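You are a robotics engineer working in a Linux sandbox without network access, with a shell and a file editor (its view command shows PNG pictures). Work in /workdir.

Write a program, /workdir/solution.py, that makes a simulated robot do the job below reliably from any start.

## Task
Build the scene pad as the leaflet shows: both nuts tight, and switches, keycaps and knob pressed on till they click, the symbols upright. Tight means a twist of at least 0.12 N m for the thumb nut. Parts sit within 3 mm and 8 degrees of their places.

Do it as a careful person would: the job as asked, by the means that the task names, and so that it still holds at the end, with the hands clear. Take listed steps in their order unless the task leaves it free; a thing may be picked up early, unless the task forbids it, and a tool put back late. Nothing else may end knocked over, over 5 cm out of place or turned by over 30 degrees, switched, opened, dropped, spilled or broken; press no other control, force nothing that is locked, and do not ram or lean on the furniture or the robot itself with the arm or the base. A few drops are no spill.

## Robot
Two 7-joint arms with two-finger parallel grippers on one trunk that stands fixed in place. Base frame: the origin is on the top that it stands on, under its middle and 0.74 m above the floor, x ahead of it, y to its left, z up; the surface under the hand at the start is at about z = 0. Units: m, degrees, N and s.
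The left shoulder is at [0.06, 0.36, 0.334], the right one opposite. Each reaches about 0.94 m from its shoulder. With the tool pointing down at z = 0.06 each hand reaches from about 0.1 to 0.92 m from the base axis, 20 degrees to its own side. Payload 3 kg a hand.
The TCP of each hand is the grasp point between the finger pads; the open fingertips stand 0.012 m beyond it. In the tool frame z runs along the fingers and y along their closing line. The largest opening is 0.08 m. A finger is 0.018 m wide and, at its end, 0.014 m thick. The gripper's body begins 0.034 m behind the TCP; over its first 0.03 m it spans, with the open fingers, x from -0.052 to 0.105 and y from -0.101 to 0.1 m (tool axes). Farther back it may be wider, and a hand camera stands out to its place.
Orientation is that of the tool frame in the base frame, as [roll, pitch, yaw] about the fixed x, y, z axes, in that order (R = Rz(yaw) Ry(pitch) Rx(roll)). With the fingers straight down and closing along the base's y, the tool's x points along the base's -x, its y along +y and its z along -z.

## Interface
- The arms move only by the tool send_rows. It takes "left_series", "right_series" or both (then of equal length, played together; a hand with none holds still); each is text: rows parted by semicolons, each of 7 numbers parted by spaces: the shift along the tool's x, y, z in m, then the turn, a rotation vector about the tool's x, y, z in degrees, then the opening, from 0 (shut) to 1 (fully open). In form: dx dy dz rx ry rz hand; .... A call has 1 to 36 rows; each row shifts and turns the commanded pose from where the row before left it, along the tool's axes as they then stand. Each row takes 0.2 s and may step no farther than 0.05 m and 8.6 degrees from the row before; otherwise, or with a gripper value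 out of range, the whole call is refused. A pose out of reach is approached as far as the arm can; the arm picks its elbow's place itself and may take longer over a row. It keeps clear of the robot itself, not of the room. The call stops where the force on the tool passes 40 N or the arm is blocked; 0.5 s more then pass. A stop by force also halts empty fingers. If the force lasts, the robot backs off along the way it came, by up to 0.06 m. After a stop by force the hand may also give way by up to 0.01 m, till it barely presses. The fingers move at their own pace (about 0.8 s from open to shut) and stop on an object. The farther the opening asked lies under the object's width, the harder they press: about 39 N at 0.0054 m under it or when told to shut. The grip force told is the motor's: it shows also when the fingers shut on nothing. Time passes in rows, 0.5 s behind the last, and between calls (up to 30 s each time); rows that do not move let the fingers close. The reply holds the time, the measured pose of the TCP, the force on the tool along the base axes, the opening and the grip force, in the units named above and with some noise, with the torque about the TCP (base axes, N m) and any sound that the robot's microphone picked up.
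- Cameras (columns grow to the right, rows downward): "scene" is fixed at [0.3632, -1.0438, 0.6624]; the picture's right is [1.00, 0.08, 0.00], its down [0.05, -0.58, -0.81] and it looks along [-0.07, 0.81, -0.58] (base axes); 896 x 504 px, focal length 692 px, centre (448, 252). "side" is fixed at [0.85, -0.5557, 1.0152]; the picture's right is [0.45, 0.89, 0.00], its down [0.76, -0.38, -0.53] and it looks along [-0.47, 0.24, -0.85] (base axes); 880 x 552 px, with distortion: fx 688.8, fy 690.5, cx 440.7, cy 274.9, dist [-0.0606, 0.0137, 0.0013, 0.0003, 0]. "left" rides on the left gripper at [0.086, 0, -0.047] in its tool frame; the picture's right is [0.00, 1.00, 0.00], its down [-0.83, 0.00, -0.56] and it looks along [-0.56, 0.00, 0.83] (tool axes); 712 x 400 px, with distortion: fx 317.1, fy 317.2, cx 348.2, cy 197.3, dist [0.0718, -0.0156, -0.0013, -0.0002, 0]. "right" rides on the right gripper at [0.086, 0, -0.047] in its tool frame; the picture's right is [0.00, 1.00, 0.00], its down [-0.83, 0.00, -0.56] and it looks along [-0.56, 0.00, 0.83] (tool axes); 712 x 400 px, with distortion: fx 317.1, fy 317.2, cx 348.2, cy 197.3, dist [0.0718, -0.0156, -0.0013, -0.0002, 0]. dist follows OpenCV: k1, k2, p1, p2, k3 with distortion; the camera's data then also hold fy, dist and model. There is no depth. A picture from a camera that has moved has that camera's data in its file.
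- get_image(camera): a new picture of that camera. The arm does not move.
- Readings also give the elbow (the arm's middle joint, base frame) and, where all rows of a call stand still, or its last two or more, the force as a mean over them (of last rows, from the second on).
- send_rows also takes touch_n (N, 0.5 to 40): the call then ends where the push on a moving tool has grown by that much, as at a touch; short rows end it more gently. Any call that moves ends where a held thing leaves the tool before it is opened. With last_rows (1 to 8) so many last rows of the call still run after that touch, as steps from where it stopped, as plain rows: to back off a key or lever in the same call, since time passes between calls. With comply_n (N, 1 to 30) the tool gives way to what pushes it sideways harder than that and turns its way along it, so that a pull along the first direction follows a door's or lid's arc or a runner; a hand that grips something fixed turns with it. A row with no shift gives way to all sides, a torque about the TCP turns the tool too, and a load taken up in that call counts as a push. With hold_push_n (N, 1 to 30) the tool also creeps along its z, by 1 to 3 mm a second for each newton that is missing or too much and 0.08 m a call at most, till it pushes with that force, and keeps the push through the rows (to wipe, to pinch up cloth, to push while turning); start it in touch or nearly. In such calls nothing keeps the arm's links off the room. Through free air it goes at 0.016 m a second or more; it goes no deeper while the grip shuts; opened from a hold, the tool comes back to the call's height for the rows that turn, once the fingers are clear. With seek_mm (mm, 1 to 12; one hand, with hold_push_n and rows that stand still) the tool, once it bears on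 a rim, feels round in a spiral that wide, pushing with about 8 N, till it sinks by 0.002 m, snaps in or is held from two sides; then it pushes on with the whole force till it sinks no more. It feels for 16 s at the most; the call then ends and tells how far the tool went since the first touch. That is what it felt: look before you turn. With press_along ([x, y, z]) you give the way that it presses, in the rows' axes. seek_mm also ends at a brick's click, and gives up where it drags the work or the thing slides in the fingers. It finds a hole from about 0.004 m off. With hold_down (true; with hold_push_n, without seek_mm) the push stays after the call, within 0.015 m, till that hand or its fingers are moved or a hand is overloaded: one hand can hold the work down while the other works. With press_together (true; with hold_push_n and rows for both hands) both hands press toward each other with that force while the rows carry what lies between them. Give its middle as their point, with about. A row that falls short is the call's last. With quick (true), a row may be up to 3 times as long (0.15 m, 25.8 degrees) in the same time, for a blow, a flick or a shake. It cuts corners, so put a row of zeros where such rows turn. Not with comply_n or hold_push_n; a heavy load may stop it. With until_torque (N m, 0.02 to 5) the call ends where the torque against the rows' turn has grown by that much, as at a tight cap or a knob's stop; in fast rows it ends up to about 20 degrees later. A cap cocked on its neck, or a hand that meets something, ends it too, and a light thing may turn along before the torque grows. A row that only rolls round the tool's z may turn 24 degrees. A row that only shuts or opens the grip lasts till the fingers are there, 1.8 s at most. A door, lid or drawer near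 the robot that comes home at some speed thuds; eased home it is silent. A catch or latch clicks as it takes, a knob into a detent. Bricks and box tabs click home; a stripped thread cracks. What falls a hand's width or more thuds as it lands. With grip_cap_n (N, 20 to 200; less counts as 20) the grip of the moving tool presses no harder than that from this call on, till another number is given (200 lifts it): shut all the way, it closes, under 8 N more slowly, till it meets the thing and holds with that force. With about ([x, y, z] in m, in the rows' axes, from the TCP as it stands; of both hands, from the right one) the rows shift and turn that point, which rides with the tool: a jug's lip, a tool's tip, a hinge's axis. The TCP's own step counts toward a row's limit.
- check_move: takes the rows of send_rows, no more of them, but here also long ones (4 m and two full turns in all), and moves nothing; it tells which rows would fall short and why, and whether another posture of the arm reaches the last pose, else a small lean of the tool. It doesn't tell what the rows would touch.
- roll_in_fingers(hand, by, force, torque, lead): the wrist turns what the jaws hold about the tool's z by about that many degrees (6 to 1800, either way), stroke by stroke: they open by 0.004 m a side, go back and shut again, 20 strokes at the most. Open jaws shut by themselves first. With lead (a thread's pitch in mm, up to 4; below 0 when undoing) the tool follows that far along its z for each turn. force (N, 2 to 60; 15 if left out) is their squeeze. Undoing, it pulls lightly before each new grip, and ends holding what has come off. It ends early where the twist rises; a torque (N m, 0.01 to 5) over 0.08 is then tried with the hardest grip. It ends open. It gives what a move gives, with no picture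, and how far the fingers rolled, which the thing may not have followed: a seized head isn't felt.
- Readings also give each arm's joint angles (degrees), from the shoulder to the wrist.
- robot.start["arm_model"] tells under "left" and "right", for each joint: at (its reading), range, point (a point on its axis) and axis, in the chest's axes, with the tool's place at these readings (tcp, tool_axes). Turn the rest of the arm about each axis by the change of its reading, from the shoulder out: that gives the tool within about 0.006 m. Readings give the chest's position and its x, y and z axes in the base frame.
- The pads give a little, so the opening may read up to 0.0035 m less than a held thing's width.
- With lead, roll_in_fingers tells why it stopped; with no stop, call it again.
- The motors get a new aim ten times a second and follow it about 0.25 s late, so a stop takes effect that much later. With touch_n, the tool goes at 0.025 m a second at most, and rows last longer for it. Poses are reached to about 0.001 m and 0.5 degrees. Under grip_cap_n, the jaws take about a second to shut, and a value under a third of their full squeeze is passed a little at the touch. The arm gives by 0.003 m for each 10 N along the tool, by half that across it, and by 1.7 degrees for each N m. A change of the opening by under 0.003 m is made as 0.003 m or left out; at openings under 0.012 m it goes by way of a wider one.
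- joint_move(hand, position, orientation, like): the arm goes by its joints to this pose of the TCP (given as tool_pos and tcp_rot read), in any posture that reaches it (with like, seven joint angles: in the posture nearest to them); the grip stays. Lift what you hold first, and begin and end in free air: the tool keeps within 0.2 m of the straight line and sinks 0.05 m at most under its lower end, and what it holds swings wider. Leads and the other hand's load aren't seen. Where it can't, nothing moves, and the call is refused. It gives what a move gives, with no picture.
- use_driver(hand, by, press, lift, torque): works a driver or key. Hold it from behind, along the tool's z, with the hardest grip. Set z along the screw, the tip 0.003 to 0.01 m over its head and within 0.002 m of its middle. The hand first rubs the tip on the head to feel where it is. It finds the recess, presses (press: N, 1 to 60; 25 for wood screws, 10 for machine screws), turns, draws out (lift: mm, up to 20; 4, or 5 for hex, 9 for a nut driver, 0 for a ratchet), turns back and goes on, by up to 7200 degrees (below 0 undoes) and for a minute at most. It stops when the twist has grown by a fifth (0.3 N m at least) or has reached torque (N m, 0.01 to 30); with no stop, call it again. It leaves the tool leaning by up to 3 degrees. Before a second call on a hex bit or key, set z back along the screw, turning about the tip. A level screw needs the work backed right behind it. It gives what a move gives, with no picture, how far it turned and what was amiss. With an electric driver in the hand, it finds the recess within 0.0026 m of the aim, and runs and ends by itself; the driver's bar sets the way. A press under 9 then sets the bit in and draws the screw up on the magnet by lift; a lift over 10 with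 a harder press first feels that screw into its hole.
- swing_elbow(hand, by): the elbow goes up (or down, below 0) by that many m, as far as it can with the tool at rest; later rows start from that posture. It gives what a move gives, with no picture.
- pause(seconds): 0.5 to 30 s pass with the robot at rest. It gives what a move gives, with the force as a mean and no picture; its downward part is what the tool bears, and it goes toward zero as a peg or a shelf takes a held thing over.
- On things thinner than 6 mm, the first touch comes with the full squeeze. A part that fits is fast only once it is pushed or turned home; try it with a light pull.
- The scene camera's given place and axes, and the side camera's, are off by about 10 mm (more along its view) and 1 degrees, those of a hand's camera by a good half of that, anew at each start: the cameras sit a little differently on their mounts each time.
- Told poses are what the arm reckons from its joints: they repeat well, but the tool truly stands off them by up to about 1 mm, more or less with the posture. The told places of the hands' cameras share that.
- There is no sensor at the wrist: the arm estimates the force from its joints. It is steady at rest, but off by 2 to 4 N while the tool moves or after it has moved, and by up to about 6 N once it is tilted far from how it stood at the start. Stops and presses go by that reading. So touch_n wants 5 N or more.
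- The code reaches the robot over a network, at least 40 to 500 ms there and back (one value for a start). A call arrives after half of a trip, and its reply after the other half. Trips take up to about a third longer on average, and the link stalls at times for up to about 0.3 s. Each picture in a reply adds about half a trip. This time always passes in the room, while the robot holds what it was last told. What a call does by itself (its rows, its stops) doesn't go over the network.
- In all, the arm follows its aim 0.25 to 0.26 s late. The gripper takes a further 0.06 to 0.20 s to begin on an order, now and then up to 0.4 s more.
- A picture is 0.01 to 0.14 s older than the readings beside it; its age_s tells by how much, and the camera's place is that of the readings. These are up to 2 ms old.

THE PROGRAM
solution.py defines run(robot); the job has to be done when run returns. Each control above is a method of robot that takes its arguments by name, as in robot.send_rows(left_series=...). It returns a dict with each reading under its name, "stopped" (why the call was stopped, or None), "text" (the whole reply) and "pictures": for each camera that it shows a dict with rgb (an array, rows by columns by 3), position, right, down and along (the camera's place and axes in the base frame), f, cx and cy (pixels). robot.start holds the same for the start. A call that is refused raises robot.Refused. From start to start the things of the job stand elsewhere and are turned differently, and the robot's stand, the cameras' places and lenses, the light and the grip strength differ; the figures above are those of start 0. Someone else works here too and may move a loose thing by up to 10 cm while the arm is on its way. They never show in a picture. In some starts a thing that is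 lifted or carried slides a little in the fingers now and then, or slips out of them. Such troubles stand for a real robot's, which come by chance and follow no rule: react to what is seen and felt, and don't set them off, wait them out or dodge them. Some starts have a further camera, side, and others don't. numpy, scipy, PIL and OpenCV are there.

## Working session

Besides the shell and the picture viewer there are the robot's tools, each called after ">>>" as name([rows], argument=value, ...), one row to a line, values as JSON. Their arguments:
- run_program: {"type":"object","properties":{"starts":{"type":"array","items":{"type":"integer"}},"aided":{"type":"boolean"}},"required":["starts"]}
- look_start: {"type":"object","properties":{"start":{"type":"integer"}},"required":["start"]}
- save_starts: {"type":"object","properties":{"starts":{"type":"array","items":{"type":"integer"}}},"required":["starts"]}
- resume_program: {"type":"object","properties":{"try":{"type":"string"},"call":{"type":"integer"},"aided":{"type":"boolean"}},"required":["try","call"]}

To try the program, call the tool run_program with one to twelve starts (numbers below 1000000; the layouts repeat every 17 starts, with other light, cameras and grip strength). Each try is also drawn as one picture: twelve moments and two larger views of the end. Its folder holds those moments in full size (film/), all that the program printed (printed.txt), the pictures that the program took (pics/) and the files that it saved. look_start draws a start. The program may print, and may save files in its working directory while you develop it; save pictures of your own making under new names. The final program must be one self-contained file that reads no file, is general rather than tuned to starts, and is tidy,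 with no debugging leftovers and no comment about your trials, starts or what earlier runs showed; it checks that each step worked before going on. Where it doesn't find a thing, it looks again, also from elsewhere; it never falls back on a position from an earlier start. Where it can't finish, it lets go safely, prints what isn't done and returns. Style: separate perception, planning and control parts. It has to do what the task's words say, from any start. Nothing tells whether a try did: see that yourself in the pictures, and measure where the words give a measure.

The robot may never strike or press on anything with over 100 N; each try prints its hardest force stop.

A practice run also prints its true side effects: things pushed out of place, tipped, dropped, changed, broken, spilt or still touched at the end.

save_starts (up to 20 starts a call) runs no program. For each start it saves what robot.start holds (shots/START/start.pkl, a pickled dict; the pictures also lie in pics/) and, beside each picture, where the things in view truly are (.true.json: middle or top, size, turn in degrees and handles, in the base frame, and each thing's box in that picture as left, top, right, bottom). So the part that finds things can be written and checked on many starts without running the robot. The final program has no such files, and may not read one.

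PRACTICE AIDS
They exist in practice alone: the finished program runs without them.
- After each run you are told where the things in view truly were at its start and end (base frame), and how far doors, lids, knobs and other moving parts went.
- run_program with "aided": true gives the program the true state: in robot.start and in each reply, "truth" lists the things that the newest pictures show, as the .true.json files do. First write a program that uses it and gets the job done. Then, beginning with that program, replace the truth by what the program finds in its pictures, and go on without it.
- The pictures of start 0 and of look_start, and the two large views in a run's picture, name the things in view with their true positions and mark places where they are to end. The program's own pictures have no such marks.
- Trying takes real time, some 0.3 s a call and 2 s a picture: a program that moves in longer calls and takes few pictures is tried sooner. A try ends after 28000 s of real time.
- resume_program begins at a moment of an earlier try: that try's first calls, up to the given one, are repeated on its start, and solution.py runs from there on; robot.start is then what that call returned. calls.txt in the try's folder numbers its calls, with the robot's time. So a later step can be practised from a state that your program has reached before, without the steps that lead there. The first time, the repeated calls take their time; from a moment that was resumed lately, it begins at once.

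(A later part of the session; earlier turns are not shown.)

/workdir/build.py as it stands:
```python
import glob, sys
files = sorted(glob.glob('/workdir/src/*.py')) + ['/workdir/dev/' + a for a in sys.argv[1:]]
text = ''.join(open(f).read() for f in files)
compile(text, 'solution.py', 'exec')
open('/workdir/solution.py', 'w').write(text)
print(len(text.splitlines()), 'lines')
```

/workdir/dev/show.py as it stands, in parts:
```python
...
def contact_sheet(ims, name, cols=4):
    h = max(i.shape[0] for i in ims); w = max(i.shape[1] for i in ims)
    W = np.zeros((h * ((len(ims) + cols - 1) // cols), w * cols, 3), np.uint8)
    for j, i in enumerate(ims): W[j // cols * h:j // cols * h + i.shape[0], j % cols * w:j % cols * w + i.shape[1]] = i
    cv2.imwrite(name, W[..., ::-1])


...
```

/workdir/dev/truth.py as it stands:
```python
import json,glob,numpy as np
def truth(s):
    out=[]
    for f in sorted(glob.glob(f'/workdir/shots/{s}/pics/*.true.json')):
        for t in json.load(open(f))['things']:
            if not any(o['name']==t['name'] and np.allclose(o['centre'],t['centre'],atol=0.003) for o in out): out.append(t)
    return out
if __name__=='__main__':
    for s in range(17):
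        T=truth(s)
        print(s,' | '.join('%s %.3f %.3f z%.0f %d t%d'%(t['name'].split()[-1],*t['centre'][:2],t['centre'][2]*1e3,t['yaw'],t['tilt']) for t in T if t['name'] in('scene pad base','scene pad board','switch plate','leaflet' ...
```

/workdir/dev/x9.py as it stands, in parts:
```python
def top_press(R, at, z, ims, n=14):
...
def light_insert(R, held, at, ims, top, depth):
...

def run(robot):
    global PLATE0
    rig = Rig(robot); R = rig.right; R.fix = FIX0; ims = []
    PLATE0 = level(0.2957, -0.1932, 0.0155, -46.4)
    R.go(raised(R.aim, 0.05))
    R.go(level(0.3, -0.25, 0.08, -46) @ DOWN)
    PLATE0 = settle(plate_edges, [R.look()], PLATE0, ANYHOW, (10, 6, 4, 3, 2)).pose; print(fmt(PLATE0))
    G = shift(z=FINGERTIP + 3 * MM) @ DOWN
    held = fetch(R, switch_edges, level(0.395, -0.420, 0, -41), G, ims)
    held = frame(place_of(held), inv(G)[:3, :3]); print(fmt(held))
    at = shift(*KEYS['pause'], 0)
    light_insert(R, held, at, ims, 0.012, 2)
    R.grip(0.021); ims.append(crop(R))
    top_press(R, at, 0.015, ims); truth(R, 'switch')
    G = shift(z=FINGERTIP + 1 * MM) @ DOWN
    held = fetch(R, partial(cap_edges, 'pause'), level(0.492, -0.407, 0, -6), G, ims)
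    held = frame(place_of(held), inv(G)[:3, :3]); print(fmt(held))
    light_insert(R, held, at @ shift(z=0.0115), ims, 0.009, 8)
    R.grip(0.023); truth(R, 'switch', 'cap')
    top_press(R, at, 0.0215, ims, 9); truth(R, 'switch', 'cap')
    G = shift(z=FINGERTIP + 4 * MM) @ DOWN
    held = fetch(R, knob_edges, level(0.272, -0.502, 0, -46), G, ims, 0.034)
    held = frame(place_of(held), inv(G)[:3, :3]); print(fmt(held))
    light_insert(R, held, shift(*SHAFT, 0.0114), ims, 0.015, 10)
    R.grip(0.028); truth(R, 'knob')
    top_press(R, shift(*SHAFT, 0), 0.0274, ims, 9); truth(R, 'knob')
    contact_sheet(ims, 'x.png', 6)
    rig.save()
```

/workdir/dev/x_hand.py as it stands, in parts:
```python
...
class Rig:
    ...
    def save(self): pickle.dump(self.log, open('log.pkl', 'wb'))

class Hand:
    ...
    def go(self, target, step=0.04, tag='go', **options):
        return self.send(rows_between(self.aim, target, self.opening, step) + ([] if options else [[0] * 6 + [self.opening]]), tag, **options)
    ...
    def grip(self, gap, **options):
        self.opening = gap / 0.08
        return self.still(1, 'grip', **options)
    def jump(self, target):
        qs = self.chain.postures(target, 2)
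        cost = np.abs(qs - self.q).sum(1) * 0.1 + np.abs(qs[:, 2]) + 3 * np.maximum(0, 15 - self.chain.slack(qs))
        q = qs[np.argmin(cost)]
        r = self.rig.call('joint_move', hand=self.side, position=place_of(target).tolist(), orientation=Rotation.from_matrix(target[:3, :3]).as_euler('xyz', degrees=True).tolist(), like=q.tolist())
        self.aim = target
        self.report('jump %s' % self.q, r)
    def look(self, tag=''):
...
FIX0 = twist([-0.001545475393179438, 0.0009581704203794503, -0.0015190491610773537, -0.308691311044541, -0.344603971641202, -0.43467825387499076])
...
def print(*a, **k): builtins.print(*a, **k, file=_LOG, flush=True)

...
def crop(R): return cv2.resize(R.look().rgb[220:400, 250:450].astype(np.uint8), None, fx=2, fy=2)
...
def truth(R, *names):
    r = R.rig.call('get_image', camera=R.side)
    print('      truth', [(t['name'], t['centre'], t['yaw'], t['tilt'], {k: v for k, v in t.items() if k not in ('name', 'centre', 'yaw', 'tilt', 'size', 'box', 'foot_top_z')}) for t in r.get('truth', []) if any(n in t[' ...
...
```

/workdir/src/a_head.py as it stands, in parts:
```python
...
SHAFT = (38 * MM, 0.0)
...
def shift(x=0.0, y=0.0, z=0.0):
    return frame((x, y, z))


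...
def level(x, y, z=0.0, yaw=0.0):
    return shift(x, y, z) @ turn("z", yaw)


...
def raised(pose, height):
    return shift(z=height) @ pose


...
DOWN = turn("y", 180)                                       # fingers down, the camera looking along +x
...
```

```bash
cd /workdir; cut -c1-260 runs/020_start0/log.txt
```

```text
[295.85 -193.34 15.31 | 0.11 0.18 -46.72]
part [393.73 -420.59 0.18 | 0.00 0.01 -41.91] 0.62/94
   alone [393.70 -420.57 0.19 | -0.00 0.01 -42.08] 0.65/51
   alone [394.19 -420.25 0.06 | 0.00 0.02 -42.50] 0.73/51
   miss [ 0.55  0.88 -0.9 ] [0.23 0.06 0.1 ]
   miss [-0.8  -0.03 -0.33] [-0.14 -0.29  0.11]
   miss [-0.47  0.39 -0.47] [ 0.18 -0.05 -0.24]
   miss [ 0.52  0.16 -0.  ] [ 0.17 -0.07 -0.23]
   miss [ 0.24 -0.07 -0.04] [-0.18  0.3   0.28]
431.1 r grip [394.10 -420.00 15.80 | -179.80 0.40 138.40] off [0.3, -0.7, 0.6] F [-0.3, 0.3, 0.9] Mz 0.35 gap 14.4 grip 39.1 
expected [0.11 0.03 15.46 | -179.82 -0.30 -179.72]
held [0.97 0.04 15.19 | -179.82 -0.31 -179.43] (np.float64(0.3333333333333333), 33)
held [0.47 0.03 15.58 | -179.82 -0.31 -179.23] (np.float64(0.3333333333333333), 33)
[0.11 0.03 15.46 | 180.00 0.00 180.00]
   plate [295.34 -193.21 15.53 | -0.14 -0.02 -46.80] 0.90/96
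   miss [ 0.39  1.08 -0.28] [ 0.52 -0.38  0.07]
   plate [295.27 -193.31 15.37 | 0.02 0.06 -46.76] 0.91/97
   miss [-0.16 -0.17 -0.4 ] [0.07 0.09 0.03]
442.8 r go [312.90 -184.80 35.00 | 180.00 0.10 133.30] off [0.3, -0.3, -6.1] F [0.7, 0.9, -0.6] Mz 0.09 gap 14.4 grip 39.2 stopped in row 10 (right hand): the force on the tool changed by as much as was asked
      part at [-0.62 0.81 4.20 | -0.11 -0.28 0.03]
444.4 r push [312.70 -184.80 34.80 | 180.00 0.10 133.30] off [0.1, -0.1, -0.8] F [-0.5, 0.9, 3.0] Mz 0.12 gap 14.4 grip 39.1 
      part at [-0.76 0.67 4.00 | -0.11 -0.28 0.03]
445.8 r push [312.60 -185.20 33.00 | 180.00 0.10 133.40] off [-0.1, -0.5, 0.0] F [-0.5, 0.4, 0.0] Mz 0.27 gap 14.4 grip 38.6 
      part at [-0.53 0.32 2.20 | -0.11 -0.28 0.13]
446.9 r unload [312.60 -185.20 33.00 | 180.00 0.10 133.30] off [-0.1, -0.5, 0.0] F [-0.9, 0.9, -0.1] Mz 0.26 gap 14.4 grip 39.0 
      part at [-0.53 0.32 2.20 | -0.11 -0.28 0.03]
448.0 r grip [312.60 -185.10 33.00 | 180.00 0.10 133.30] off [-0.0, -0.4, 0.0] F [0.1, 1.2, 0.5] Mz 0.26 gap 21.2 grip 0.0 
451.0 r grip [312.70 -185.10 57.90 | 180.00 0.10 133.30] off [-0.1, -0.4, 0.1] F [1.2, 0.2, -1.6] Mz 0.08 gap 0.0 grip 27.6 
455.0 r go [312.70 -186.60 44.50 | -179.90 -0.30 133.40] off [-0.6, -0.6, -2.8] F [-0.2, 0.5, 1.0] Mz 0.22 gap 0.0 grip 27.5 stopped in row 9 (right hand): the force on the tool changed by as much as was asked
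      tip at [-0.56 -0.55 -1.77 | 0.21 0.12 -0.12]
456.3 r push [312.60 -186.20 44.40 | -179.90 -0.30 133.40] off [0.4, 0.2, -0.9] F [-0.8, -1.4, 4.6] Mz 0.21 gap 0.0 grip 27.1 
      tip at [-0.20 -0.35 -1.67 | 0.21 0.12 -0.12]
457.8 r push [312.70 -186.30 44.30 | 180.00 -0.30 133.40] off [0.2, 0.2, -1.8] F [-1.4, 0.1, 8.0] Mz 0.24 gap 0.0 grip 27.2 
      tip at [-0.34 -0.35 -1.57 | 0.11 0.12 -0.12]
459.2 r push [312.90 -186.50 44.20 | 180.00 -0.30 133.40] off [-0.1, 0.2, -2.7] F [-1.7, 0.2, 12.1] Mz 0.26 gap 0.0 grip 27.1 
      tip at [-0.62 -0.34 -1.47 | 0.11 0.12 -0.12]
460.5 r push [312.90 -186.40 44.10 | -179.90 -0.30 133.40] off [0.0, 0.3, -3.6] F [-2.5, -1.6, 16.2] Mz 0.24 gap 0.0 grip 27.3 
      tip at [-0.55 -0.27 -1.37 | 0.21 0.12 -0.12]
461.8 r push [312.80 -186.60 44.00 | 179.90 -0.30 133.40] off [-0.1, 0.1, -4.5] F [-1.0, 0.9, 18.8] Mz 0.26 gap 0.0 grip 28.3 
      tip at [-0.63 -0.48 -1.27 | 0.01 0.12 -0.12]
463.1 r push [313.20 -186.20 43.60 | 180.00 -0.30 133.40] off [-0.1, 0.6, -5.1] F [-3.6, -1.2, 19.6] Mz 0.23 gap 0.0 grip 27.3 
      tip at [-0.61 0.08 -0.87 | 0.11 0.12 -0.12]
464.4 r push [313.20 -186.50 43.50 | 179.90 -0.30 133.40] off [-0.3, 0.4, -6.0] F [-1.6, 0.8, 22.1] Mz 0.24 gap 0.0 grip 27.0 
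      tip at [-0.83 -0.12 -0.77 | 0.01 0.12 -0.12]
465.8 r push [312.70 -186.40 42.80 | 180.00 -0.30 133.30] off [0.1, 0.1, -6.3] F [-3.0, -1.7, 24.2] Mz 0.23 gap 0.0 grip 27.4 heard: snap
      tip at [-0.42 -0.42 -0.07 | 0.11 0.12 -0.02]
{'stopped': None, 'time_s': 465.8, "right joints allow a turn about the tool's z of": [90.0, -230.0], 'chest position': [0.0001, -0.0, 0.334], 'chest axes': [[1.0, 0.0, 0.0002], [0.0, 1.0, -0.0002], [-0.0002, 0.0002, 1.0]], 'heard': 'snap', 'stops so far': '2,
      truth [('switch plate', [0.296, -0.193, 0.018], -46.0, 0, {}), ('key switch', [0.313, -0.186, 0.023], 44.0, 0, {})]
part [490.91 -407.60 0.73 | 0.02 0.04 -6.23] 0.79/172
   alone [490.86 -407.72 0.63 | 0.01 0.07 -6.38] 0.90/86
   alone [491.00 -407.33 0.75 | -0.01 0.04 -8.07] 0.93/84
   miss [-1.06  0.76 -1.5 ] [ 0.3  -0.01  0.02]
   miss [ 0.23 -0.26 -0.5 ] [ 0.3  -0.01  0.  ]
   miss [ 0.   -0.18 -0.01] [-0.16  0.12  0.02]
486.1 r grip [491.10 -406.90 13.90 | -179.70 0.10 173.90] off [0.7, 0.2, 1.2] F [-0.1, -0.2, -0.2] Mz 0.27 gap 16.9 grip 39.4 
expected [-0.27 0.03 13.26 | -179.83 -0.10 -179.94]
held [-0.26 0.34 13.68 | -179.83 -0.08 -179.27] (np.float64(1.0), 49)
held [-0.30 0.35 13.69 | -179.83 -0.08 -179.35] (np.float64(1.0), 49)
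[-0.27 0.35 13.26 | 180.00 0.00 180.00]
   plate [295.09 -193.26 16.06 | -0.15 -0.27 -46.87] 0.72/106
   miss [ 0.33  0.5  -1.06] [ 0.73 -0.59 -0.01]
   plate [295.03 -193.34 15.86 | -0.17 -0.23 -46.84] 0.74/107
   miss [-0.17 -0.08 -0.23] [ 0.03 -0.47 -0.01]
498.3 r go [312.50 -185.00 42.60 | -179.80 -0.10 133.20] off [0.1, 0.2, -4.0] F [0.8, 0.7, 1.9] Mz 0.23 gap 16.9 grip 39.0 stopped in row 10 (right hand): the force on the tool changed by as much as was asked
      part at [-0.46 0.67 2.51 | -0.31 -0.08 -0.08]
499.9 r push [312.60 -185.00 42.60 | -179.80 -0.10 133.20] off [-0.1, 0.1, -1.0] F [0.5, 0.7, 3.9] Mz 0.18 gap 16.9 grip 39.5 
      part at [-0.39 0.75 2.51 | -0.31 -0.08 -0.08]
501.3 r push [312.70 -185.00 42.50 | -179.80 -0.10 133.20] off [-0.1, 0.1, -1.9] F [-0.2, 0.3, 7.7] Mz 0.17 gap 16.9 grip 38.8 
      part at [-0.32 0.82 2.41 | -0.31 -0.08 -0.08]
502.6 r push [312.70 -184.90 42.50 | -179.80 -0.20 133.20] off [-0.1, 0.2, -2.9] F [-1.2, 0.7, 11.9] Mz 0.19 gap 16.9 grip 39.0 
      part at [-0.42 0.89 2.41 | -0.31 0.02 -0.08]
503.9 r push [312.70 -184.90 42.50 | -179.80 -0.20 133.20] off [-0.1, 0.2, -3.9] F [-2.1, 0.5, 15.7] Mz 0.17 gap 16.9 grip 38.6 
      part at [-0.42 0.89 2.41 | -0.31 0.02 -0.08]
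505.2 r push [312.70 -184.90 42.50 | -179.80 -0.20 133.20] off [-0.1, 0.2, -4.9] F [-2.8, 0.5, 19.6] Mz 0.18 gap 16.9 grip 39.2 
      part at [-0.42 0.89 2.41 | -0.31 0.02 -0.08]
506.5 r push [312.70 -184.90 42.40 | -179.80 -0.20 133.20] off [-0.1, 0.2, -5.8] F [-3.6, 0.6, 23.4] Mz 0.18 gap 16.9 grip 39.0 
      part at [-0.41 0.89 2.31 | -0.31 0.02 -0.08]
507.9 r push [312.70 -184.90 42.40 | -179.80 -0.20 133.20] off [-0.1, 0.2, -6.8] F [-4.2, 0.9, 27.4] Mz 0.17 gap 16.9 grip 38.8 
      part at [-0.41 0.89 2.31 | -0.31 0.02 -0.08]
509.2 r push [312.60 -185.10 41.70 | -179.80 -0.30 133.20] off [-0.1, 0.0, -7.1] F [-5.1, 0.4, 28.1] Mz 0.26 gap 16.9 grip 39.0 
      part at [-0.36 0.68 1.61 | -0.31 0.12 -0.08]
510.9 r unload [312.30 -184.80 40.40 | -179.80 -0.20 133.20] off [0.3, 0.0, 1.4] F [0.7, -0.8, -3.3] Mz 0.39 gap 16.9 grip 38.6 heard: snap
      part at [-0.76 0.66 0.31 | -0.31 0.02 -0.08]
512.0 r grip [312.10 -184.80 41.40 | -179.80 -0.20 133.20] off [0.4, -0.1, 0.4] F [0.4, -0.8, 0.0] Mz 0.22 gap 23.0 grip 0.0 
      truth [('switch plate', [0.296, -0.193, 0.018], -46.0, 0, {}), ('key switch', [0.313, -0.186, 0.023], 44.0, 0, {}), ('pause keycap', [0.313, -0.186, 0.032], -47.0, 0, {})]
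515.1 r grip [312.50 -185.00 66.70 | -179.80 -0.20 133.20] off [-0.0, 0.0, 0.1] F [0.8, 0.4, -0.2] Mz 0.05 gap 0.0 grip 30.5 
519.2 r go [312.90 -184.80 49.90 | 179.80 0.10 133.20] off [0.6, 0.8, -1.7] F [0.5, 0.2, 0.9] Mz 0.18 gap 0.0 grip 30.1 stopped in row 9 (right hand): the force on the tool changed by as much as was asked
      tip at [0.63 0.84 -0.67 | -0.09 -0.28 0.07]
520.5 r push [313.00 -184.80 49.80 | 179.80 0.10 133.20] off [-0.1, 0.1, -0.9] F [-0.8, 0.4, 6.4] Mz 0.13 gap 0.0 grip 30.5 
      tip at [0.57 0.91 -0.57 | -0.09 -0.28 0.07]
521.8 r push [313.00 -184.80 49.70 | 179.80 0.10 133.20] off [-0.1, 0.1, -1.8] F [-3.7, 1.0, 15.7] Mz 0.07 gap 0.0 grip 30.2 
      tip at [0.57 0.91 -0.47 | -0.09 -0.28 0.07]
523.1 r push [313.00 -184.80 49.70 | 179.80 0.10 133.20] off [-0.1, 0.1, -2.8] F [-2.7, 0.5, 12.4] Mz 0.08 gap 0.0 grip 29.9 
      tip at [0.57 0.91 -0.47 | -0.09 -0.28 0.07]
524.4 r push [313.10 -184.80 49.70 | 179.80 0.10 133.20] off [-0.1, 0.1, -3.8] F [-3.1, 0.4, 16.0] Mz 0.12 gap 0.0 grip 30.4 
      tip at [0.50 0.98 -0.47 | -0.09 -0.28 0.07]
525.8 r push [313.10 -184.80 49.70 | 179.80 0.00 133.20] off [-0.1, 0.1, -4.8] F [-3.6, 0.8, 20.1] Mz 0.1 gap 0.0 grip 30.6 
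      tip at [0.50 0.98 -0.47 | -0.09 -0.18 0.08]
527.1 r push [313.20 -184.80 49.60 | 179.80 0.00 133.20] off [-0.2, 0.2, -5.7] F [-4.5, 0.9, 23.8] Mz 0.1 gap 0.0 grip 30.0 
      tip at [0.43 1.06 -0.37 | -0.09 -0.18 0.08]
528.4 r push [313.20 -184.80 49.60 | 179.80 0.00 133.20] off [-0.2, 0.2, -6.7] F [-5.3, 1.0, 27.9] Mz 0.09 gap 0.0 grip 29.8 
      tip at [0.43 1.06 -0.37 | -0.09 -0.18 0.08]
529.7 r push [313.20 -184.80 49.50 | 179.80 0.00 133.20] off [-0.2, 0.2, -7.6] F [-5.9, 1.2, 31.8] Mz 0.09 gap 0.0 grip 30.6 
      tip at [0.43 1.06 -0.27 | -0.09 -0.18 0.08]
531.0 r push [313.30 -184.80 49.50 | 179.80 0.00 133.20] off [-0.3, 0.3, -8.6] F [-6.3, 1.4, 35.7] Mz 0.09 gap 0.0 grip 30.9 
      tip at [0.36 1.13 -0.27 | -0.09 -0.18 0.08]
{'stopped': None, 'time_s': 531.0, "right joints allow a turn about the tool's z of": [90.0, -230.0], 'chest position': [0.0001, 0.0001, 0.334], 'chest axes': [[1.0, 0.0, 0.0004], [0.0, 1.0, -0.0002], [-0.0004, 0.0002, 1.0]], 'stops so far': '2, the hardest at
      truth [('switch plate', [0.296, -0.193, 0.018], -46.0, 0, {}), ('key switch', [0.313, -0.186, 0.023], 44.0, 0, {}), ('pause keycap', [0.313, -0.186, 0.032], -47.0, 0, {})]
part [272.00 -502.00 0.00 | 0.00 0.00 -46.00] 0.00/0
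   alone [272.00 -502.00 0.00 | 0.00 0.00 -46.00] 0.00/0
   alone [272.00 -502.00 0.00 | 0.00 0.00 -46.00] 0.00/0
   miss [0.5  0.89 0.01] [ 0.11 -0.19  0.01]
   miss [-0.56  0.1   0.03] [ 0.12 -0.18  0.03]
   miss [ 0.15 -0.21  0.15] [ 0.12 -0.16  0.03]
548.0 r grip [273.00 -501.30 16.70 | -179.90 0.20 134.10] off [-0.1, 0.2, -0.3] F [0.1, -0.2, -1.2] Mz 0.09 gap 18.4 grip 39.3 
expected [0.23 -0.27 16.63 | -179.92 -0.09 -179.99]
held [0.54 0.33 16.78 | -179.92 -0.08 -179.99] (np.float64(0.5), 12)
held [-0.40 0.14 17.22 | -179.92 -0.09 -179.99] (np.float64(0.3076923076923077), 13)
[0.23 0.14 16.63 | 180.00 0.00 180.00]
   plate [295.85 -193.34 15.31 | 0.11 0.18 -46.72] 0.00/0
   miss [151.23 203.64  15.95] [-0.18  0.26  0.76]
   plate [295.85 -193.34 15.31 | 0.11 0.18 -46.72] 0.00/0
   miss [148.65 199.14  16.06] [-0.18  0.26  0.75]
   plate [295.85 -193.34 15.31 | 0.11 0.18 -46.72] 0.00/0
   miss [145.44 192.1   15.97] [-0.24 -0.22  0.73]
559.6 r go [285.40 -459.20 56.70 | -179.80 -0.30 134.10] off [-0.1, -0.4, -0.2] F [0.3, -0.1, -1.3] Mz 0.28 gap 18.4 grip 39.1 
      part at [148.00 -189.72 14.31 | -0.32 0.12 0.82]
561.2 r push [285.40 -459.20 55.40 | -179.80 -0.30 134.00] off [-0.1, -0.3, 0.1] F [-0.4, 0.5, -0.7] Mz 0.31 gap 18.4 grip 38.9 
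      part at [148.01 -189.73 13.01 | -0.31 0.12 0.72]
562.6 r push [285.40 -459.00 54.60 | -179.80 -0.30 134.00] off [0.1, -0.2, -0.1] F [-0.6, 0.7, -0.4] Mz 0.3 gap 18.4 grip 38.9 
      part at [147.86 -189.59 12.21 | -0.31 0.12 0.72]
563.9 r push [285.30 -459.00 53.40 | -179.80 -0.30 134.00] off [0.1, -0.3, 0.1] F [-0.5, -0.3, -0.4] Mz 0.21 gap 18.4 grip 38.8 
      part at [147.80 -189.67 11.01 | -0.31 0.12 0.72]
565.2 r push [285.30 -459.00 52.20 | -179.80 -0.30 134.00] off [0.1, -0.3, 0.3] F [-0.6, -0.7, -0.1] Mz 0.19 gap 18.4 grip 38.9 
      part at [147.80 -189.67 9.81 | -0.31 0.12 0.72]
566.6 r push [285.20 -458.90 51.60 | -179.80 -0.30 134.00] off [0.3, -0.3, -0.1] F [-0.6, -0.7, -0.2] Mz 0.14 gap 18.4 grip 38.8 
      part at [147.66 -189.67 9.21 | -0.31 0.12 0.72]
567.9 r push [285.40 -459.10 50.40 | -179.80 -0.30 134.00] off [-0.0, -0.3, 0.1] F [-1.1, 0.0, -1.1] Mz 0.17 gap 18.4 grip 39.1 
      part at [147.95 -189.67 8.01 | -0.31 0.12 0.72]
569.2 r push [285.30 -459.00 49.50 | -179.80 -0.30 134.00] off [0.1, -0.3, 0.0] F [-0.5, -0.1, -0.7] Mz 0.18 gap 18.4 grip 39.1 
      part at [147.81 -189.67 7.11 | -0.31 0.12 0.72]
570.5 r push [285.30 -458.80 48.20 | -179.80 -0.30 134.00] off [0.2, -0.1, 0.3] F [-0.5, 1.0, 0.0] Mz 0.14 gap 18.4 grip 39.5 
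      part at [147.67 -189.54 5.81 | -0.31 0.12 0.72]
571.8 r push [285.30 -458.80 47.30 | -179.80 -0.30 134.00] off [0.2, -0.1, 0.2] F [-0.9, 1.0, 0.0] Mz 0.15 gap 18.4 grip 38.6 
      part at [147.67 -189.54 4.91 | -0.31 0.12 0.72]
573.1 r push [285.30 -458.80 46.70 | -179.80 -0.30 134.00] off [0.2, -0.1, -0.2] F [-0.8, 1.5, -0.6] Mz 0.2 gap 18.4 grip 39.2 
      part at [147.67 -189.54 4.31 | -0.31 0.12 0.72]
574.2 r unload [285.30 -458.80 46.70 | -179.80 -0.30 134.00] off [0.2, -0.1, -0.2] F [-0.8, 1.5, -0.8] Mz 0.19 gap 18.4 grip 39.0 
      part at [147.67 -189.54 4.31 | -0.31 0.12 0.72]
575.4 r grip [285.30 -458.90 46.60 | -179.80 -0.30 134.00] off [0.2, -0.2, -0.1] F [-0.7, 1.4, -0.4] Mz 0.18 gap 28.4 grip 0.0 
      truth []
578.5 r grip [285.20 -458.70 71.30 | -179.80 -0.30 134.00] off [0.4, -0.1, 0.2] F [-0.3, -0.2, -1.1] Mz -0.2 gap 0.0 grip 27.0 
587.9 r go [296.30 -410.50 66.40 | -179.80 -0.30 134.00] off [-2.2, 0.9, 1.6] F [0.4, 0.3, -1.0] Mz 0.02 gap 0.0 grip 26.8 
595.8 r go [302.40 -375.00 63.40 | -179.80 -0.30 134.10] off [-2.8, 1.5, 2.0] F [-0.6, 0.0, -1.3] Mz 0.03 gap 0.0 grip 26.7 
603.7 r go [308.50 -339.30 59.80 | -179.80 -0.30 134.10] off [-3.3, 2.3, 2.9] F [-0.1, 0.6, -0.1] Mz 0.02 gap 0.0 grip 26.6 
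611.6 r go [313.70 -303.80 56.40 | -179.80 -0.30 134.00] off [-3.2, 2.2, 3.7] F [0.5, -0.4, -0.8] Mz 0.17 gap 0.0 grip 26.8 
619.5 r go [319.40 -268.30 52.80 | -179.80 -0.30 134.00] off [-3.6, 2.6, 4.6] F [-0.2, -0.2, -0.2] Mz 0.0 gap 0.0 grip 26.8 
627.8 r go [325.40 -234.20 48.90 | -179.80 -0.30 134.00] off [-5.1, 2.2, 5.9] F [-0.9, 0.8, -1.2] Mz 0.01 gap 0.0 grip 26.5 stopped in row 36 (right hand): the force on the tool changed by as much as was asked
      tip at [-11.90 -6.43 6.04 | 0.31 0.12 -0.72]
629.1 r push [325.40 -234.60 48.00 | -179.80 -0.30 134.00] off [-0.3, -0.3, -0.1] F [-0.4, 0.1, 0.8] Mz 0.02 gap 0.0 grip 26.4 
      tip at [-12.20 -6.70 6.94 | 0.31 0.12 -0.72]
630.4 r push [325.40 -234.60 48.00 | -179.90 -0.30 134.00] off [-0.3, -0.3, -1.1] F [2.1, 0.4, 2.5] Mz -0.02 gap 0.0 grip 26.6 
      tip at [-12.20 -6.70 6.94 | 0.21 0.12 -0.72]
631.7 r push [325.40 -234.60 47.90 | 180.00 -0.30 134.00] off [-0.3, -0.3, -2.0] F [1.4, 0.8, 6.2] Mz -0.02 gap 0.0 grip 26.9 
      tip at [-12.20 -6.70 7.04 | 0.11 0.12 -0.72]
633.0 r push [324.90 -234.90 45.70 | -179.80 -0.30 134.00] off [-0.2, -0.8, -0.8] F [0.2, -0.9, 0.7] Mz 0.24 gap 0.0 grip 26.8 
      tip at [-12.08 -7.28 9.24 | 0.31 0.12 -0.72]
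634.4 r push [325.00 -234.70 44.80 | -179.80 -0.30 134.00] off [-0.1, -0.6, -0.9] F [0.8, 0.3, 1.2] Mz 0.24 gap 0.0 grip 26.7 
      tip at [-12.01 -7.07 10.14 | 0.31 0.12 -0.72]
635.7 r push [325.40 -234.60 43.70 | -179.80 -0.30 134.00] off [-0.3, -0.3, -0.8] F [1.7, -0.1, 2.3] Mz 0.23 gap 0.0 grip 27.1 
      tip at [-12.21 -6.71 11.24 | 0.31 0.12 -0.72]
637.0 r push [325.00 -234.80 43.00 | -179.90 -0.30 134.00] off [-0.2, -0.7, -1.1] F [2.9, -0.4, 2.2] Mz 0.26 gap 0.0 grip 27.2 
      tip at [-12.08 -7.14 11.94 | 0.21 0.12 -0.72]
638.3 r push [325.00 -234.80 41.90 | -179.80 -0.30 134.00] off [-0.2, -0.7, -1.0] F [0.7, -0.7, 1.8] Mz 0.28 gap 0.0 grip 26.8 
      tip at [-12.09 -7.14 13.04 | 0.31 0.12 -0.72]
639.6 r push [325.10 -234.70 40.70 | -179.80 -0.30 134.00] off [-0.2, -0.5, -0.8] F [0.9, -1.5, 2.0] Mz 0.27 gap 0.0 grip 26.7 
      tip at [-12.09 -7.00 14.24 | 0.31 0.12 -0.72]
{'stopped': None, 'time_s': 639.6, "right joints allow a turn about the tool's z of": [100.0, -220.0], 'chest position': [0.0002, -0.0, 0.334], 'chest axes': [[1.0, 0.0, 0.0], [0.0, 1.0, 0.0], [0.0, 0.0, 1.0]], 'stops so far': '2, the hardest at 40 N', 'pictur
      truth []
```

View /workdir/runs/020_start0/x.png

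```text
read_image /workdir/runs/020_start0/x.png failed: ret.returncode=1, ret.stderr=b'convert: the picture is 4272x1904 pixels; each side may be at most 4096\n'
```

```bash
cd /workdir; python - <<'E'
import cv2
im=cv2.imread('runs/020_start0/x.png'); cv2.imwrite('tmp/a.png', cv2.resize(im,None,fx=0.45,fy=0.45,interpolation=cv2.INTER_AREA))
E
grep -n "out of reach\|short" runs/020_start0/calls.txt | head; tail -50 runs/020_start0/calls.txt | cut -c1-200; ls tmp | head -100
```

```text
300 546.6 s send_rows
301 548.0 s send_rows
302 548.2 s get_image
303 549.8 s send_rows
304 550.0 s get_image
305 551.2 s send_rows
306 552.4 s send_rows
307 552.6 s get_image
308 553.6 s send_rows
309 553.8 s get_image
310 554.9 s send_rows
311 555.1 s get_image
312 555.4 s get_image
313 559.6 s send_rows
314 559.8 s get_image
315 561.2 s send_rows
316 562.6 s send_rows
317 563.9 s send_rows
318 565.2 s send_rows
319 566.6 s send_rows
320 567.9 s send_rows
321 569.2 s send_rows
322 570.5 s send_rows
323 571.8 s send_rows
324 573.1 s send_rows
325 574.2 s send_rows
326 575.4 s send_rows
327 575.6 s get_image
328 577.2 s send_rows
329 578.5 s send_rows
330 579.7 s send_rows
331 579.9 s get_image
332 587.9 s send_rows
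333 595.8 s send_rows
334 603.7 s send_rows
335 611.6 s send_rows
336 619.5 s send_rows
337 627.8 s send_rows
338 629.1 s send_rows
339 630.4 s send_rows
340 631.7 s send_rows
341 633.0 s send_rows
342 634.4 s send_rows
343 635.7 s send_rows
344 637.0 s send_rows
345 638.3 s send_rows
346 639.6 s send_rows
347 641.3 s send_rows
348 641.5 s get_image
349 641.9 s get_image
a.png
b.png
c.png
m0.png
m1.png
m2.png
```

View /workdir/tmp/a.png

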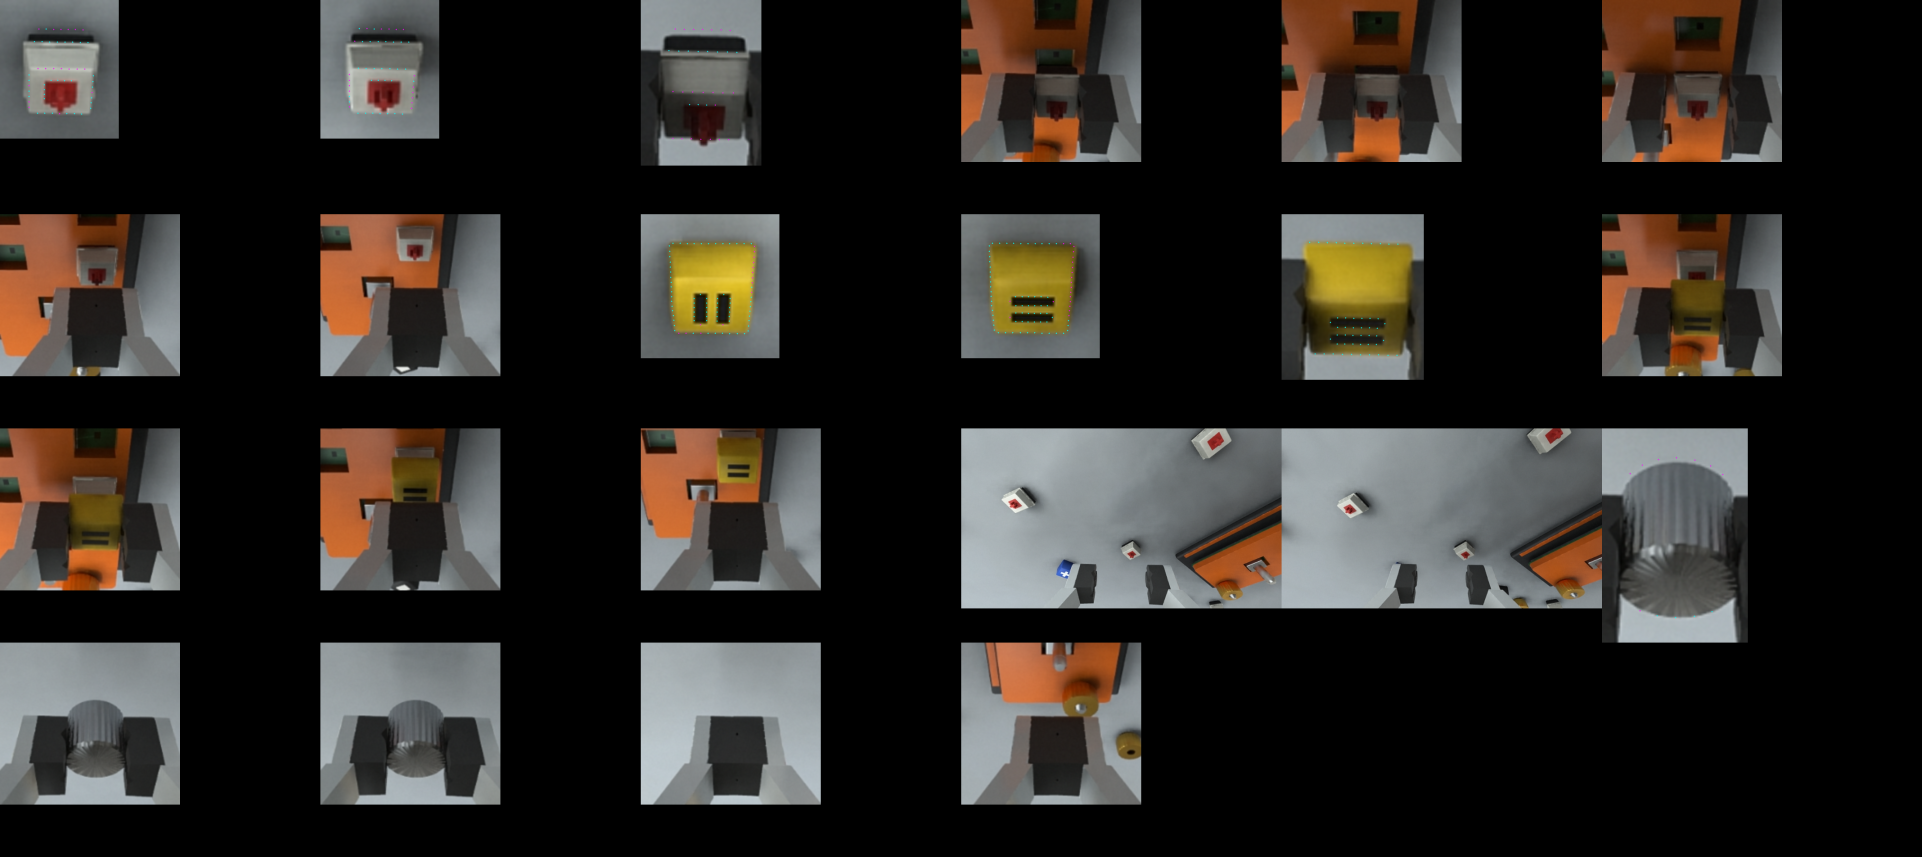

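```bash
cd /workdir; sed -n 288,301p runs/020_start0/calls.txt; cat > dev/x10.py <<'E'

def run(robot):
    global PLATE0
    rig = Rig(robot); R = rig.right; R.fix = FIX0; ims = []
    PLATE0 = level(0.2953, -0.1932, 0.0155, -46.8)
    print(R.q)
    held = shift(0.0002, 0.0001, 0.0166) @ DOWN
    at = shift(*SHAFT, 0.0114)
    T = raised(PLATE0 @ at @ inv(held), 0.035)
    for k in range(2):
        r = R.go(T, tag='x'); print(r['text'])
    R.jump(T)
    light_insert(R, held, shift(*SHAFT, 0.0114), ims, 0.015, 10)
    R.grip(0.028); truth(R, 'knob')
    top_press(R, shift(*SHAFT, 0), 0.0274, ims, 9); truth(R, 'knob')
    R.go(raised(R.aim, 0.03)); R.grip(0.04); R.look('knob'); ims.append(crop(R))
    contact_sheet(ims, 'x.png', 4)
    rig.save()
E
sed -i 's/^def run(robot):/def run9(robot):/' dev/x9.py; python build.py show.py x_hand.py x9.py x10.py
```

```text
288 533.1 s get_image
289 534.7 s send_rows
290 536.9 s send_rows
291 537.1 s get_image
292 538.1 s send_rows
293 538.4 s get_image
294 540.6 s send_rows
295 540.8 s get_image
296 542.6 s send_rows
297 542.8 s get_image
298 544.8 s send_rows
299 545.0 s get_image
300 546.6 s send_rows
301 548.0 s send_rows
740 lines
```

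>>> resume_program(try="runs/020_start0", call=303, aided=true)

```text
start 0: the program crashed; ended at 552 s after 3 calls; force stops 0; side effects: pad knob is still touched; picture: runs/021_start0/film.png
truly, at the start (base frame, m): scene pad board middle [0.399, -0.084, 0.012], turned -39.0 degrees; switch plate middle [0.204, 0.007, 0.015], turned -23.0 degrees; thumb nut middle [0.428, -0.256, 0.006], turned 136.0 degrees; thumb nut middle [0.505, -0.188, 0.006], turned 92.0 degrees; key switch middle [0.317, -0.329, 0.008], turned -54.0 degrees; key switch middle [0.395, -0.42, 0.008], turned 49.0 degrees; key switch middle [0.464, -0.313, 0.008], turned 138.0 degrees; key switch middle [0.433, -0.211, 0.008], turned -68.0 degrees; key switch middle [0.258, -0.416, 0.008], turned 111.0 degrees; key switch middle [0.223, -0.282, 0.008], turned 42.0 degrees; record keycap middle [0.217, -0.465, 0.005], turned -7.0 degrees; play keycap middle [0.55, -0.365, 0.005], turned 21.0 degrees; pause keycap middle [0.492, -0.407, 0.005], turned -6.0 degrees; stop keycap middle [0.399, -0.285, 0.005], turned 77.0 degrees; plus keycap middle [0.347, -0.402, 0.005], turned 143.0 degrees; minus keycap middle [0.555, -0.211, 0.005], turned 10.0 degrees
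truly, at the end (base frame, m): switch plate middle [0.296, -0.193, 0.018], turned -46.0 degrees; thumb nut middle [0.428, -0.256, 0.006], turned 136.0 degrees; key switch middle [0.317, -0.329, 0.008], turned -54.0 degrees; key switch middle [0.313, -0.186, 0.023], turned 44.0 degrees; key switch middle [0.464, -0.313, 0.008], turned 138.0 degrees; key switch middle [0.433, -0.211, 0.008], turned -68.0 degrees; key switch middle [0.258, -0.416, 0.008], turned 111.0 degrees; key switch middle [0.223, -0.282, 0.008], turned 42.0 degrees; record keycap middle [0.217, -0.465, 0.005], turned -7.0 degrees; play keycap middle [0.55, -0.365, 0.005], turned 21.0 degrees; pause keycap middle [0.313, -0.186, 0.032], turned -47.0 degrees; stop keycap middle [0.399, -0.285, 0.005], turned 77.0 degrees; plus keycap middle [0.347, -0.402, 0.005], turned 143.0 degrees; minus keycap middle [0.555, -0.211, 0.005], turned 10.0 degrees; volume knob middle [0.28, -0.475, 0.067], turned 160.0 degrees; scene pad base middle [0.296, -0.194, 0.017], turned -47.0 degrees
Traceback (most recent call last):
  File "solution.py", line 734, in run
    R.jump(T)
    ~~~~~~^^^
  File "solution.py", line 576, in jump
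    r = self.rig.call('joint_move', hand=self.side, position=place_of(target).tolist(), orientation=Rotation.from_matrix(target[:3, :3]).as_euler('xyz', degrees=True).tolist(), like=q.tolist())
  File "solution.py", line 531, in call
    reply = getattr(self.robot, name)(**arguments)
Refused: it found no way there; nothing moved
```

```bash
cd /workdir; cut -c1-700 runs/021_start0/log.txt
```

```text
[-98.3 -37.6  93.6 172.7  84.1  37.5 -40.3]
550.9 r x [277.70 -478.10 76.30 | -179.90 0.10 134.10] off [-157.4, -207.8, 2.2] F [-0.8, -0.2, -0.8] Mz 0.11 gap 18.4 grip 39.3 right hand out of reach, approached as far as the arm can: row 1 (row 1: joint 4 at its end (1 is at the shoulder); short by 0.012 m and 0.0 degrees)
time_s: 550.9
left_tool_pos: [0.6371, 0.0579, 0.4155]
left_tcp_rot: [-179.6, 0.0, 179.8]
left_force: [1.1, -1.0, 0.0]
left_moment: [0.13, 0.1, -0.1]
left_finger_gap: 0.0799
left_finger_force: 0.0
left_joint angles: [29.5, 16.7, -2.4, 84.1, 1.1, 79.0, 26.8]
left_elbow: [0.209, 0.2791, 0.613]
right_tool_pos: [0.2777, -0.4781, 0.0763]
right_tcp_rot: [-179.9, 0.1, 134.1]
right_force: [-0.8, -0.2, -0.8]
right_moment: [0.11, 0.22, 0.11]
right_finger_gap: 0.0184
right_finger_force: 39.3
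right_joint angles: [-89.7, -50.0, 95.3, 173.8, 90.1, 49.5, -35.8]
right_elbow: [0.1412, -0.113, 0.5311]
right hand out of reach, approached as far as the arm can: row 1 (row 1: joint 4 at its end (1 is at the shoulder); short by 0.012 m and 0.0 degrees)
right joints allow a turn about the tool's z of: [150.0, -170.0]
chest position: [0.0002, -0.0, 0.334]
chest axes: [[1.0, 0.0, 0.0], [0.0, 1.0, 0.0], [0.0, 0.0, 1.0]]
stops so far: 2, the hardest at 40 N
551.9 r x [279.80 -474.70 75.20 | -179.90 0.20 134.10] off [-156.4, -203.9, 3.3] F [-0.3, -1.0, -0.6] Mz 0.27 gap 18.4 grip 39.3 right hand out of reach, approached as far as the arm can: row 1 (row 1: joint 4 at its end (1 is at the shoulder); short by 0.033 m and 0.0 degrees)
time_s: 551.9
left_tool_pos: [0.6371, 0.0579, 0.4155]
left_tcp_rot: [-179.6, 0.0, 179.8]
left_force: [1.0, -0.8, 0.0]
left_moment: [0.12, 0.09, -0.11]
left_finger_gap: 0.0799
left_finger_force: 0.0
left_joint angles: [29.5, 16.7, -2.4, 84.1, 1.1, 79.0, 26.8]
left_elbow: [0.209, 0.2791, 0.613]
right_tool_pos: [0.2798, -0.4747, 0.0752]
right_tcp_rot: [-179.9, 0.2, 134.1]
right_force: [-0.3, -1.0, -0.6]
right_moment: [0.06, 0.08, 0.27]
right_finger_gap: 0.0184
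right_finger_force: 39.3
right_joint angles: [-89.1, -49.8, 95.7, 173.7, 90.3, 49.2, -35.0]
right_elbow: [0.1381, -0.112, 0.532]
right hand out of reach, approached as far as the arm can: row 1 (row 1: joint 4 at its end (1 is at the shoulder); short by 0.033 m and 0.0 degrees)
right joints allow a turn about the tool's z of: [150.0, -170.0]
chest position: [0.0002, -0.0, 0.334]
chest axes: [[1.0, 0.0, 0.0], [0.0, 1.0, 0.0], [0.0, 0.0, 1.0]]
stops so far: 2, the hardest at 40 N
```

```bash
cd /workdir; python dev/truth.py; python - <<'E'
import pickle, numpy as np
for s in range(17):
    d=pickle.load(open(f'shots/{s}/start.pkl','rb'))
    print(s, d['left_tool_pos'], d['left_tcp_rot'], d['right_tool_pos'], d['right_tcp_rot'], list(d['pictures']), np.round(d['pictures']['scene']['position'],2))
E
```

```text
0 board 0.399 -0.084 z12 -39 t4 | plate 0.204 0.007 z15 -23 t0 16
1 board 0.281 0.378 z12 52 t4 | plate 0.500 0.301 z15 -134 t0 | leaflet 0.583 0.047 z133 -143 t0 16
2 board 0.162 0.097 z12 126 t4 | plate 0.396 0.053 z15 -97 t0 16
3 board 0.197 0.060 z12 -17 t4 | plate 0.345 0.140 z15 -101 t0 16
4 board 0.292 0.008 z22 -99 t0 | plate 0.382 -0.007 z15 -99 t0 16
5 board 0.117 -0.095 z12 -90 t4 | plate 0.296 0.035 z15 -91 t0 16
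6 board 0.130 -0.166 z12 -98 t4 | plate 0.322 0.006 z15 -92 t0 16
7 board 0.155 0.129 z12 -154 t4 | plate 0.394 0.084 z15 -85 t0 16
8 board 0.202 0.273 z12 -151 t4 | plate 0.500 0.325 z15 -102 t0 16
9 board 0.070 0.146 z12 97 t4 | plate 0.363 0.225 z15 -72 t0 | leaflet 0.557 -0.018 z133 -83 t0 | rest 0.319 0.211 z6 -72 t0 16
10 board 0.194 0.253 z16 168 t12 | plate 0.323 0.208 z15 -116 t0 16
11 board 0.078 -0.175 z12 69 t4 | plate 0.210 0.054 z15 -30 t0 16
12 board 0.066 0.212 z12 -153 t4 | plate 0.286 0.228 z15 -88 t0 16
13 board 0.110 -0.182 z12 -2 t4 | plate 0.422 -0.027 z15 -78 t0 16
14 board 0.184 0.051 z22 -121 t0 | plate 0.310 0.058 z15 -85 t0 16
15 board 0.316 0.431 z17 -166 t5 | plate 0.458 0.341 z15 -166 t0 16
16 board 0.350 -0.050 z12 -91 t4 | plate 0.230 -0.019 z15 -109 t0 16
0 [0.6324, -0.0147, 0.2909] [-180.0, 0.0, -180.0] [0.3315, -0.4, 0.306] [180.0, 0.0, -180.0] ['scene', 'right', 'left', 'side'] [ 0.36 -1.04  0.66]
1 [0.42, 0.4354, 0.3481] [180.0, 0.1, 180.0] [0.484, 0.0304, 0.3032] [180.0, 0.0, -179.9] ['scene', 'right', 'left', 'side'] [1.34 2.04 1.32]
2 [0.5895, -0.09, 0.3404] [-179.9, -0.1, -179.9] [0.3406, -0.3939, 0.3396] [-179.9, -0.1, -179.9] ['scene', 'right', 'left', 'side'] [-0.11 -0.03  0.87]
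3 [0.5954, -0.0637, 0.2976] [180.0, 0.1, 179.9] [0.3684, -0.5561, 0.3042] [180.0, 0.1, -179.6] ['scene', 'right', 'left', 'side'] [-0.1  -0.02  0.88]
4 [0.554, -0.0828, 0.2896] [180.0, 0.0, -179.9] [0.3587, -0.5479, 0.3225] [-180.0, 0.0, -180.0] ['scene', 'right', 'left', 'side'] [ 0.03 -1.08  0.53]
5 [0.5328, -0.014, 0.2765] [180.0, 0.0, -179.9] [0.4028, -0.4602, 0.3062] [-180.0, 0.0, 180.0] ['scene', 'right', 'left', 'side'] [-0.39 -1.15  0.87]
6 [0.5951, -0.0948, 0.3232] [-180.0, 0.0, -179.9] [0.0691, -0.7799, 0.2701] [180.0, 0.0, 180.0] ['scene', 'right', 'left', 'side'] [ 0.1  -1.26  0.54]
7 [0.5573, -0.0502, 0.2864] [-180.0, 0.0, 180.0] [0.3731, -0.5589, 0.2983] [-180.0, 0.0, -179.9] ['scene', 'right', 'left', 'side'] [-0.1  -0.01  0.88]
8 [0.4339, 0.461, 0.3282] [180.0, 0.0, -180.0] [0.5806, -0.0289, 0.2787] [179.9, 0.0, 180.0] ['scene', 'right', 'left', 'side'] [-0.3   0.09  1.13]
9 [0.4848, 0.0198, 0.275] [-180.0, 0.0, 180.0] [0.4197, -0.4324, 0.3194] [180.0, 0.0, -179.9] ['scene', 'right', 'left'] [-0.1  -0.01  0.87]
10 [0.484, -0.031, 0.328] [-180.0, 0.0, -179.9] [0.4789, -0.4711, 0.2805] [180.0, 0.0, -179.9] ['scene', 'right', 'left'] [-0.09 -0.02  0.88]
11 [0.5503, -0.1037, 0.2648] [180.0, 0.0, 180.0] [0.3795, -0.4611, 0.2537] [179.9, -0.1, 180.0] ['scene', 'right', 'left', 'side'] [ 0.7  -0.94  0.65]
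12 [0.6357, -0.0093, 0.3079] [180.0, 0.0, 180.0] [0.3488, -0.4999, 0.2681] [-180.0, 0.0, -180.0] ['scene', 'right', 'left', 'side'] [ 0.38 -0.37  1.55]
13 [0.5728, -0.0869, 0.3212] [179.9, 0.0, 180.0] [0.0691, -0.7796, 0.2539] [-180.0, 0.0, -180.0] ['scene', 'right', 'left', 'side'] [-0.1  -0.03  0.88]
14 [0.4856, -0.0067, 0.3048] [-180.0, 0.0, -179.9] [0.3804, -0.5534, 0.306] [-180.0, 0.0, 180.0] ['scene', 'right', 'left', 'side'] [-0.09 -0.02  0.89]
15 [0.385, 0.5228, 0.2986] [180.0, 0.0, 180.0] [0.5233, 0.077, 0.3144] [180.0, 0.0, -180.0] ['scene', 'right', 'left', 'side'] [-0.47  0.    0.68]
16 [0.565, -0.0378, 0.3188] [180.0, 0.0, -179.9] [0.4225, -0.5226, 0.2468] [-179.9, 0.0, -179.9] ['scene', 'right', 'left', 'side'] [-0.1  -0.04  0.88]
```

```bash
cd /workdir; python - <<'E'
import pickle, numpy as np, cv2
ims=[]
for s in range(17):
    d=pickle.load(open(f'shots/{s}/start.pkl','rb'))
    im=cv2.resize(d['pictures']['scene']['rgb'],(500,281),interpolation=cv2.INTER_AREA).copy()
    cv2.putText(im,str(s),(5,25),0,0.9,(255,255,0),2); ims.append(im)
ims+= [ims[0]*0]*3
cv2.imwrite('tmp/a.png', np.vstack([np.hstack(ims[i:i+4]) for i in range(0,20,4)])[...,::-1])
E
```

```text
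(no output)
```

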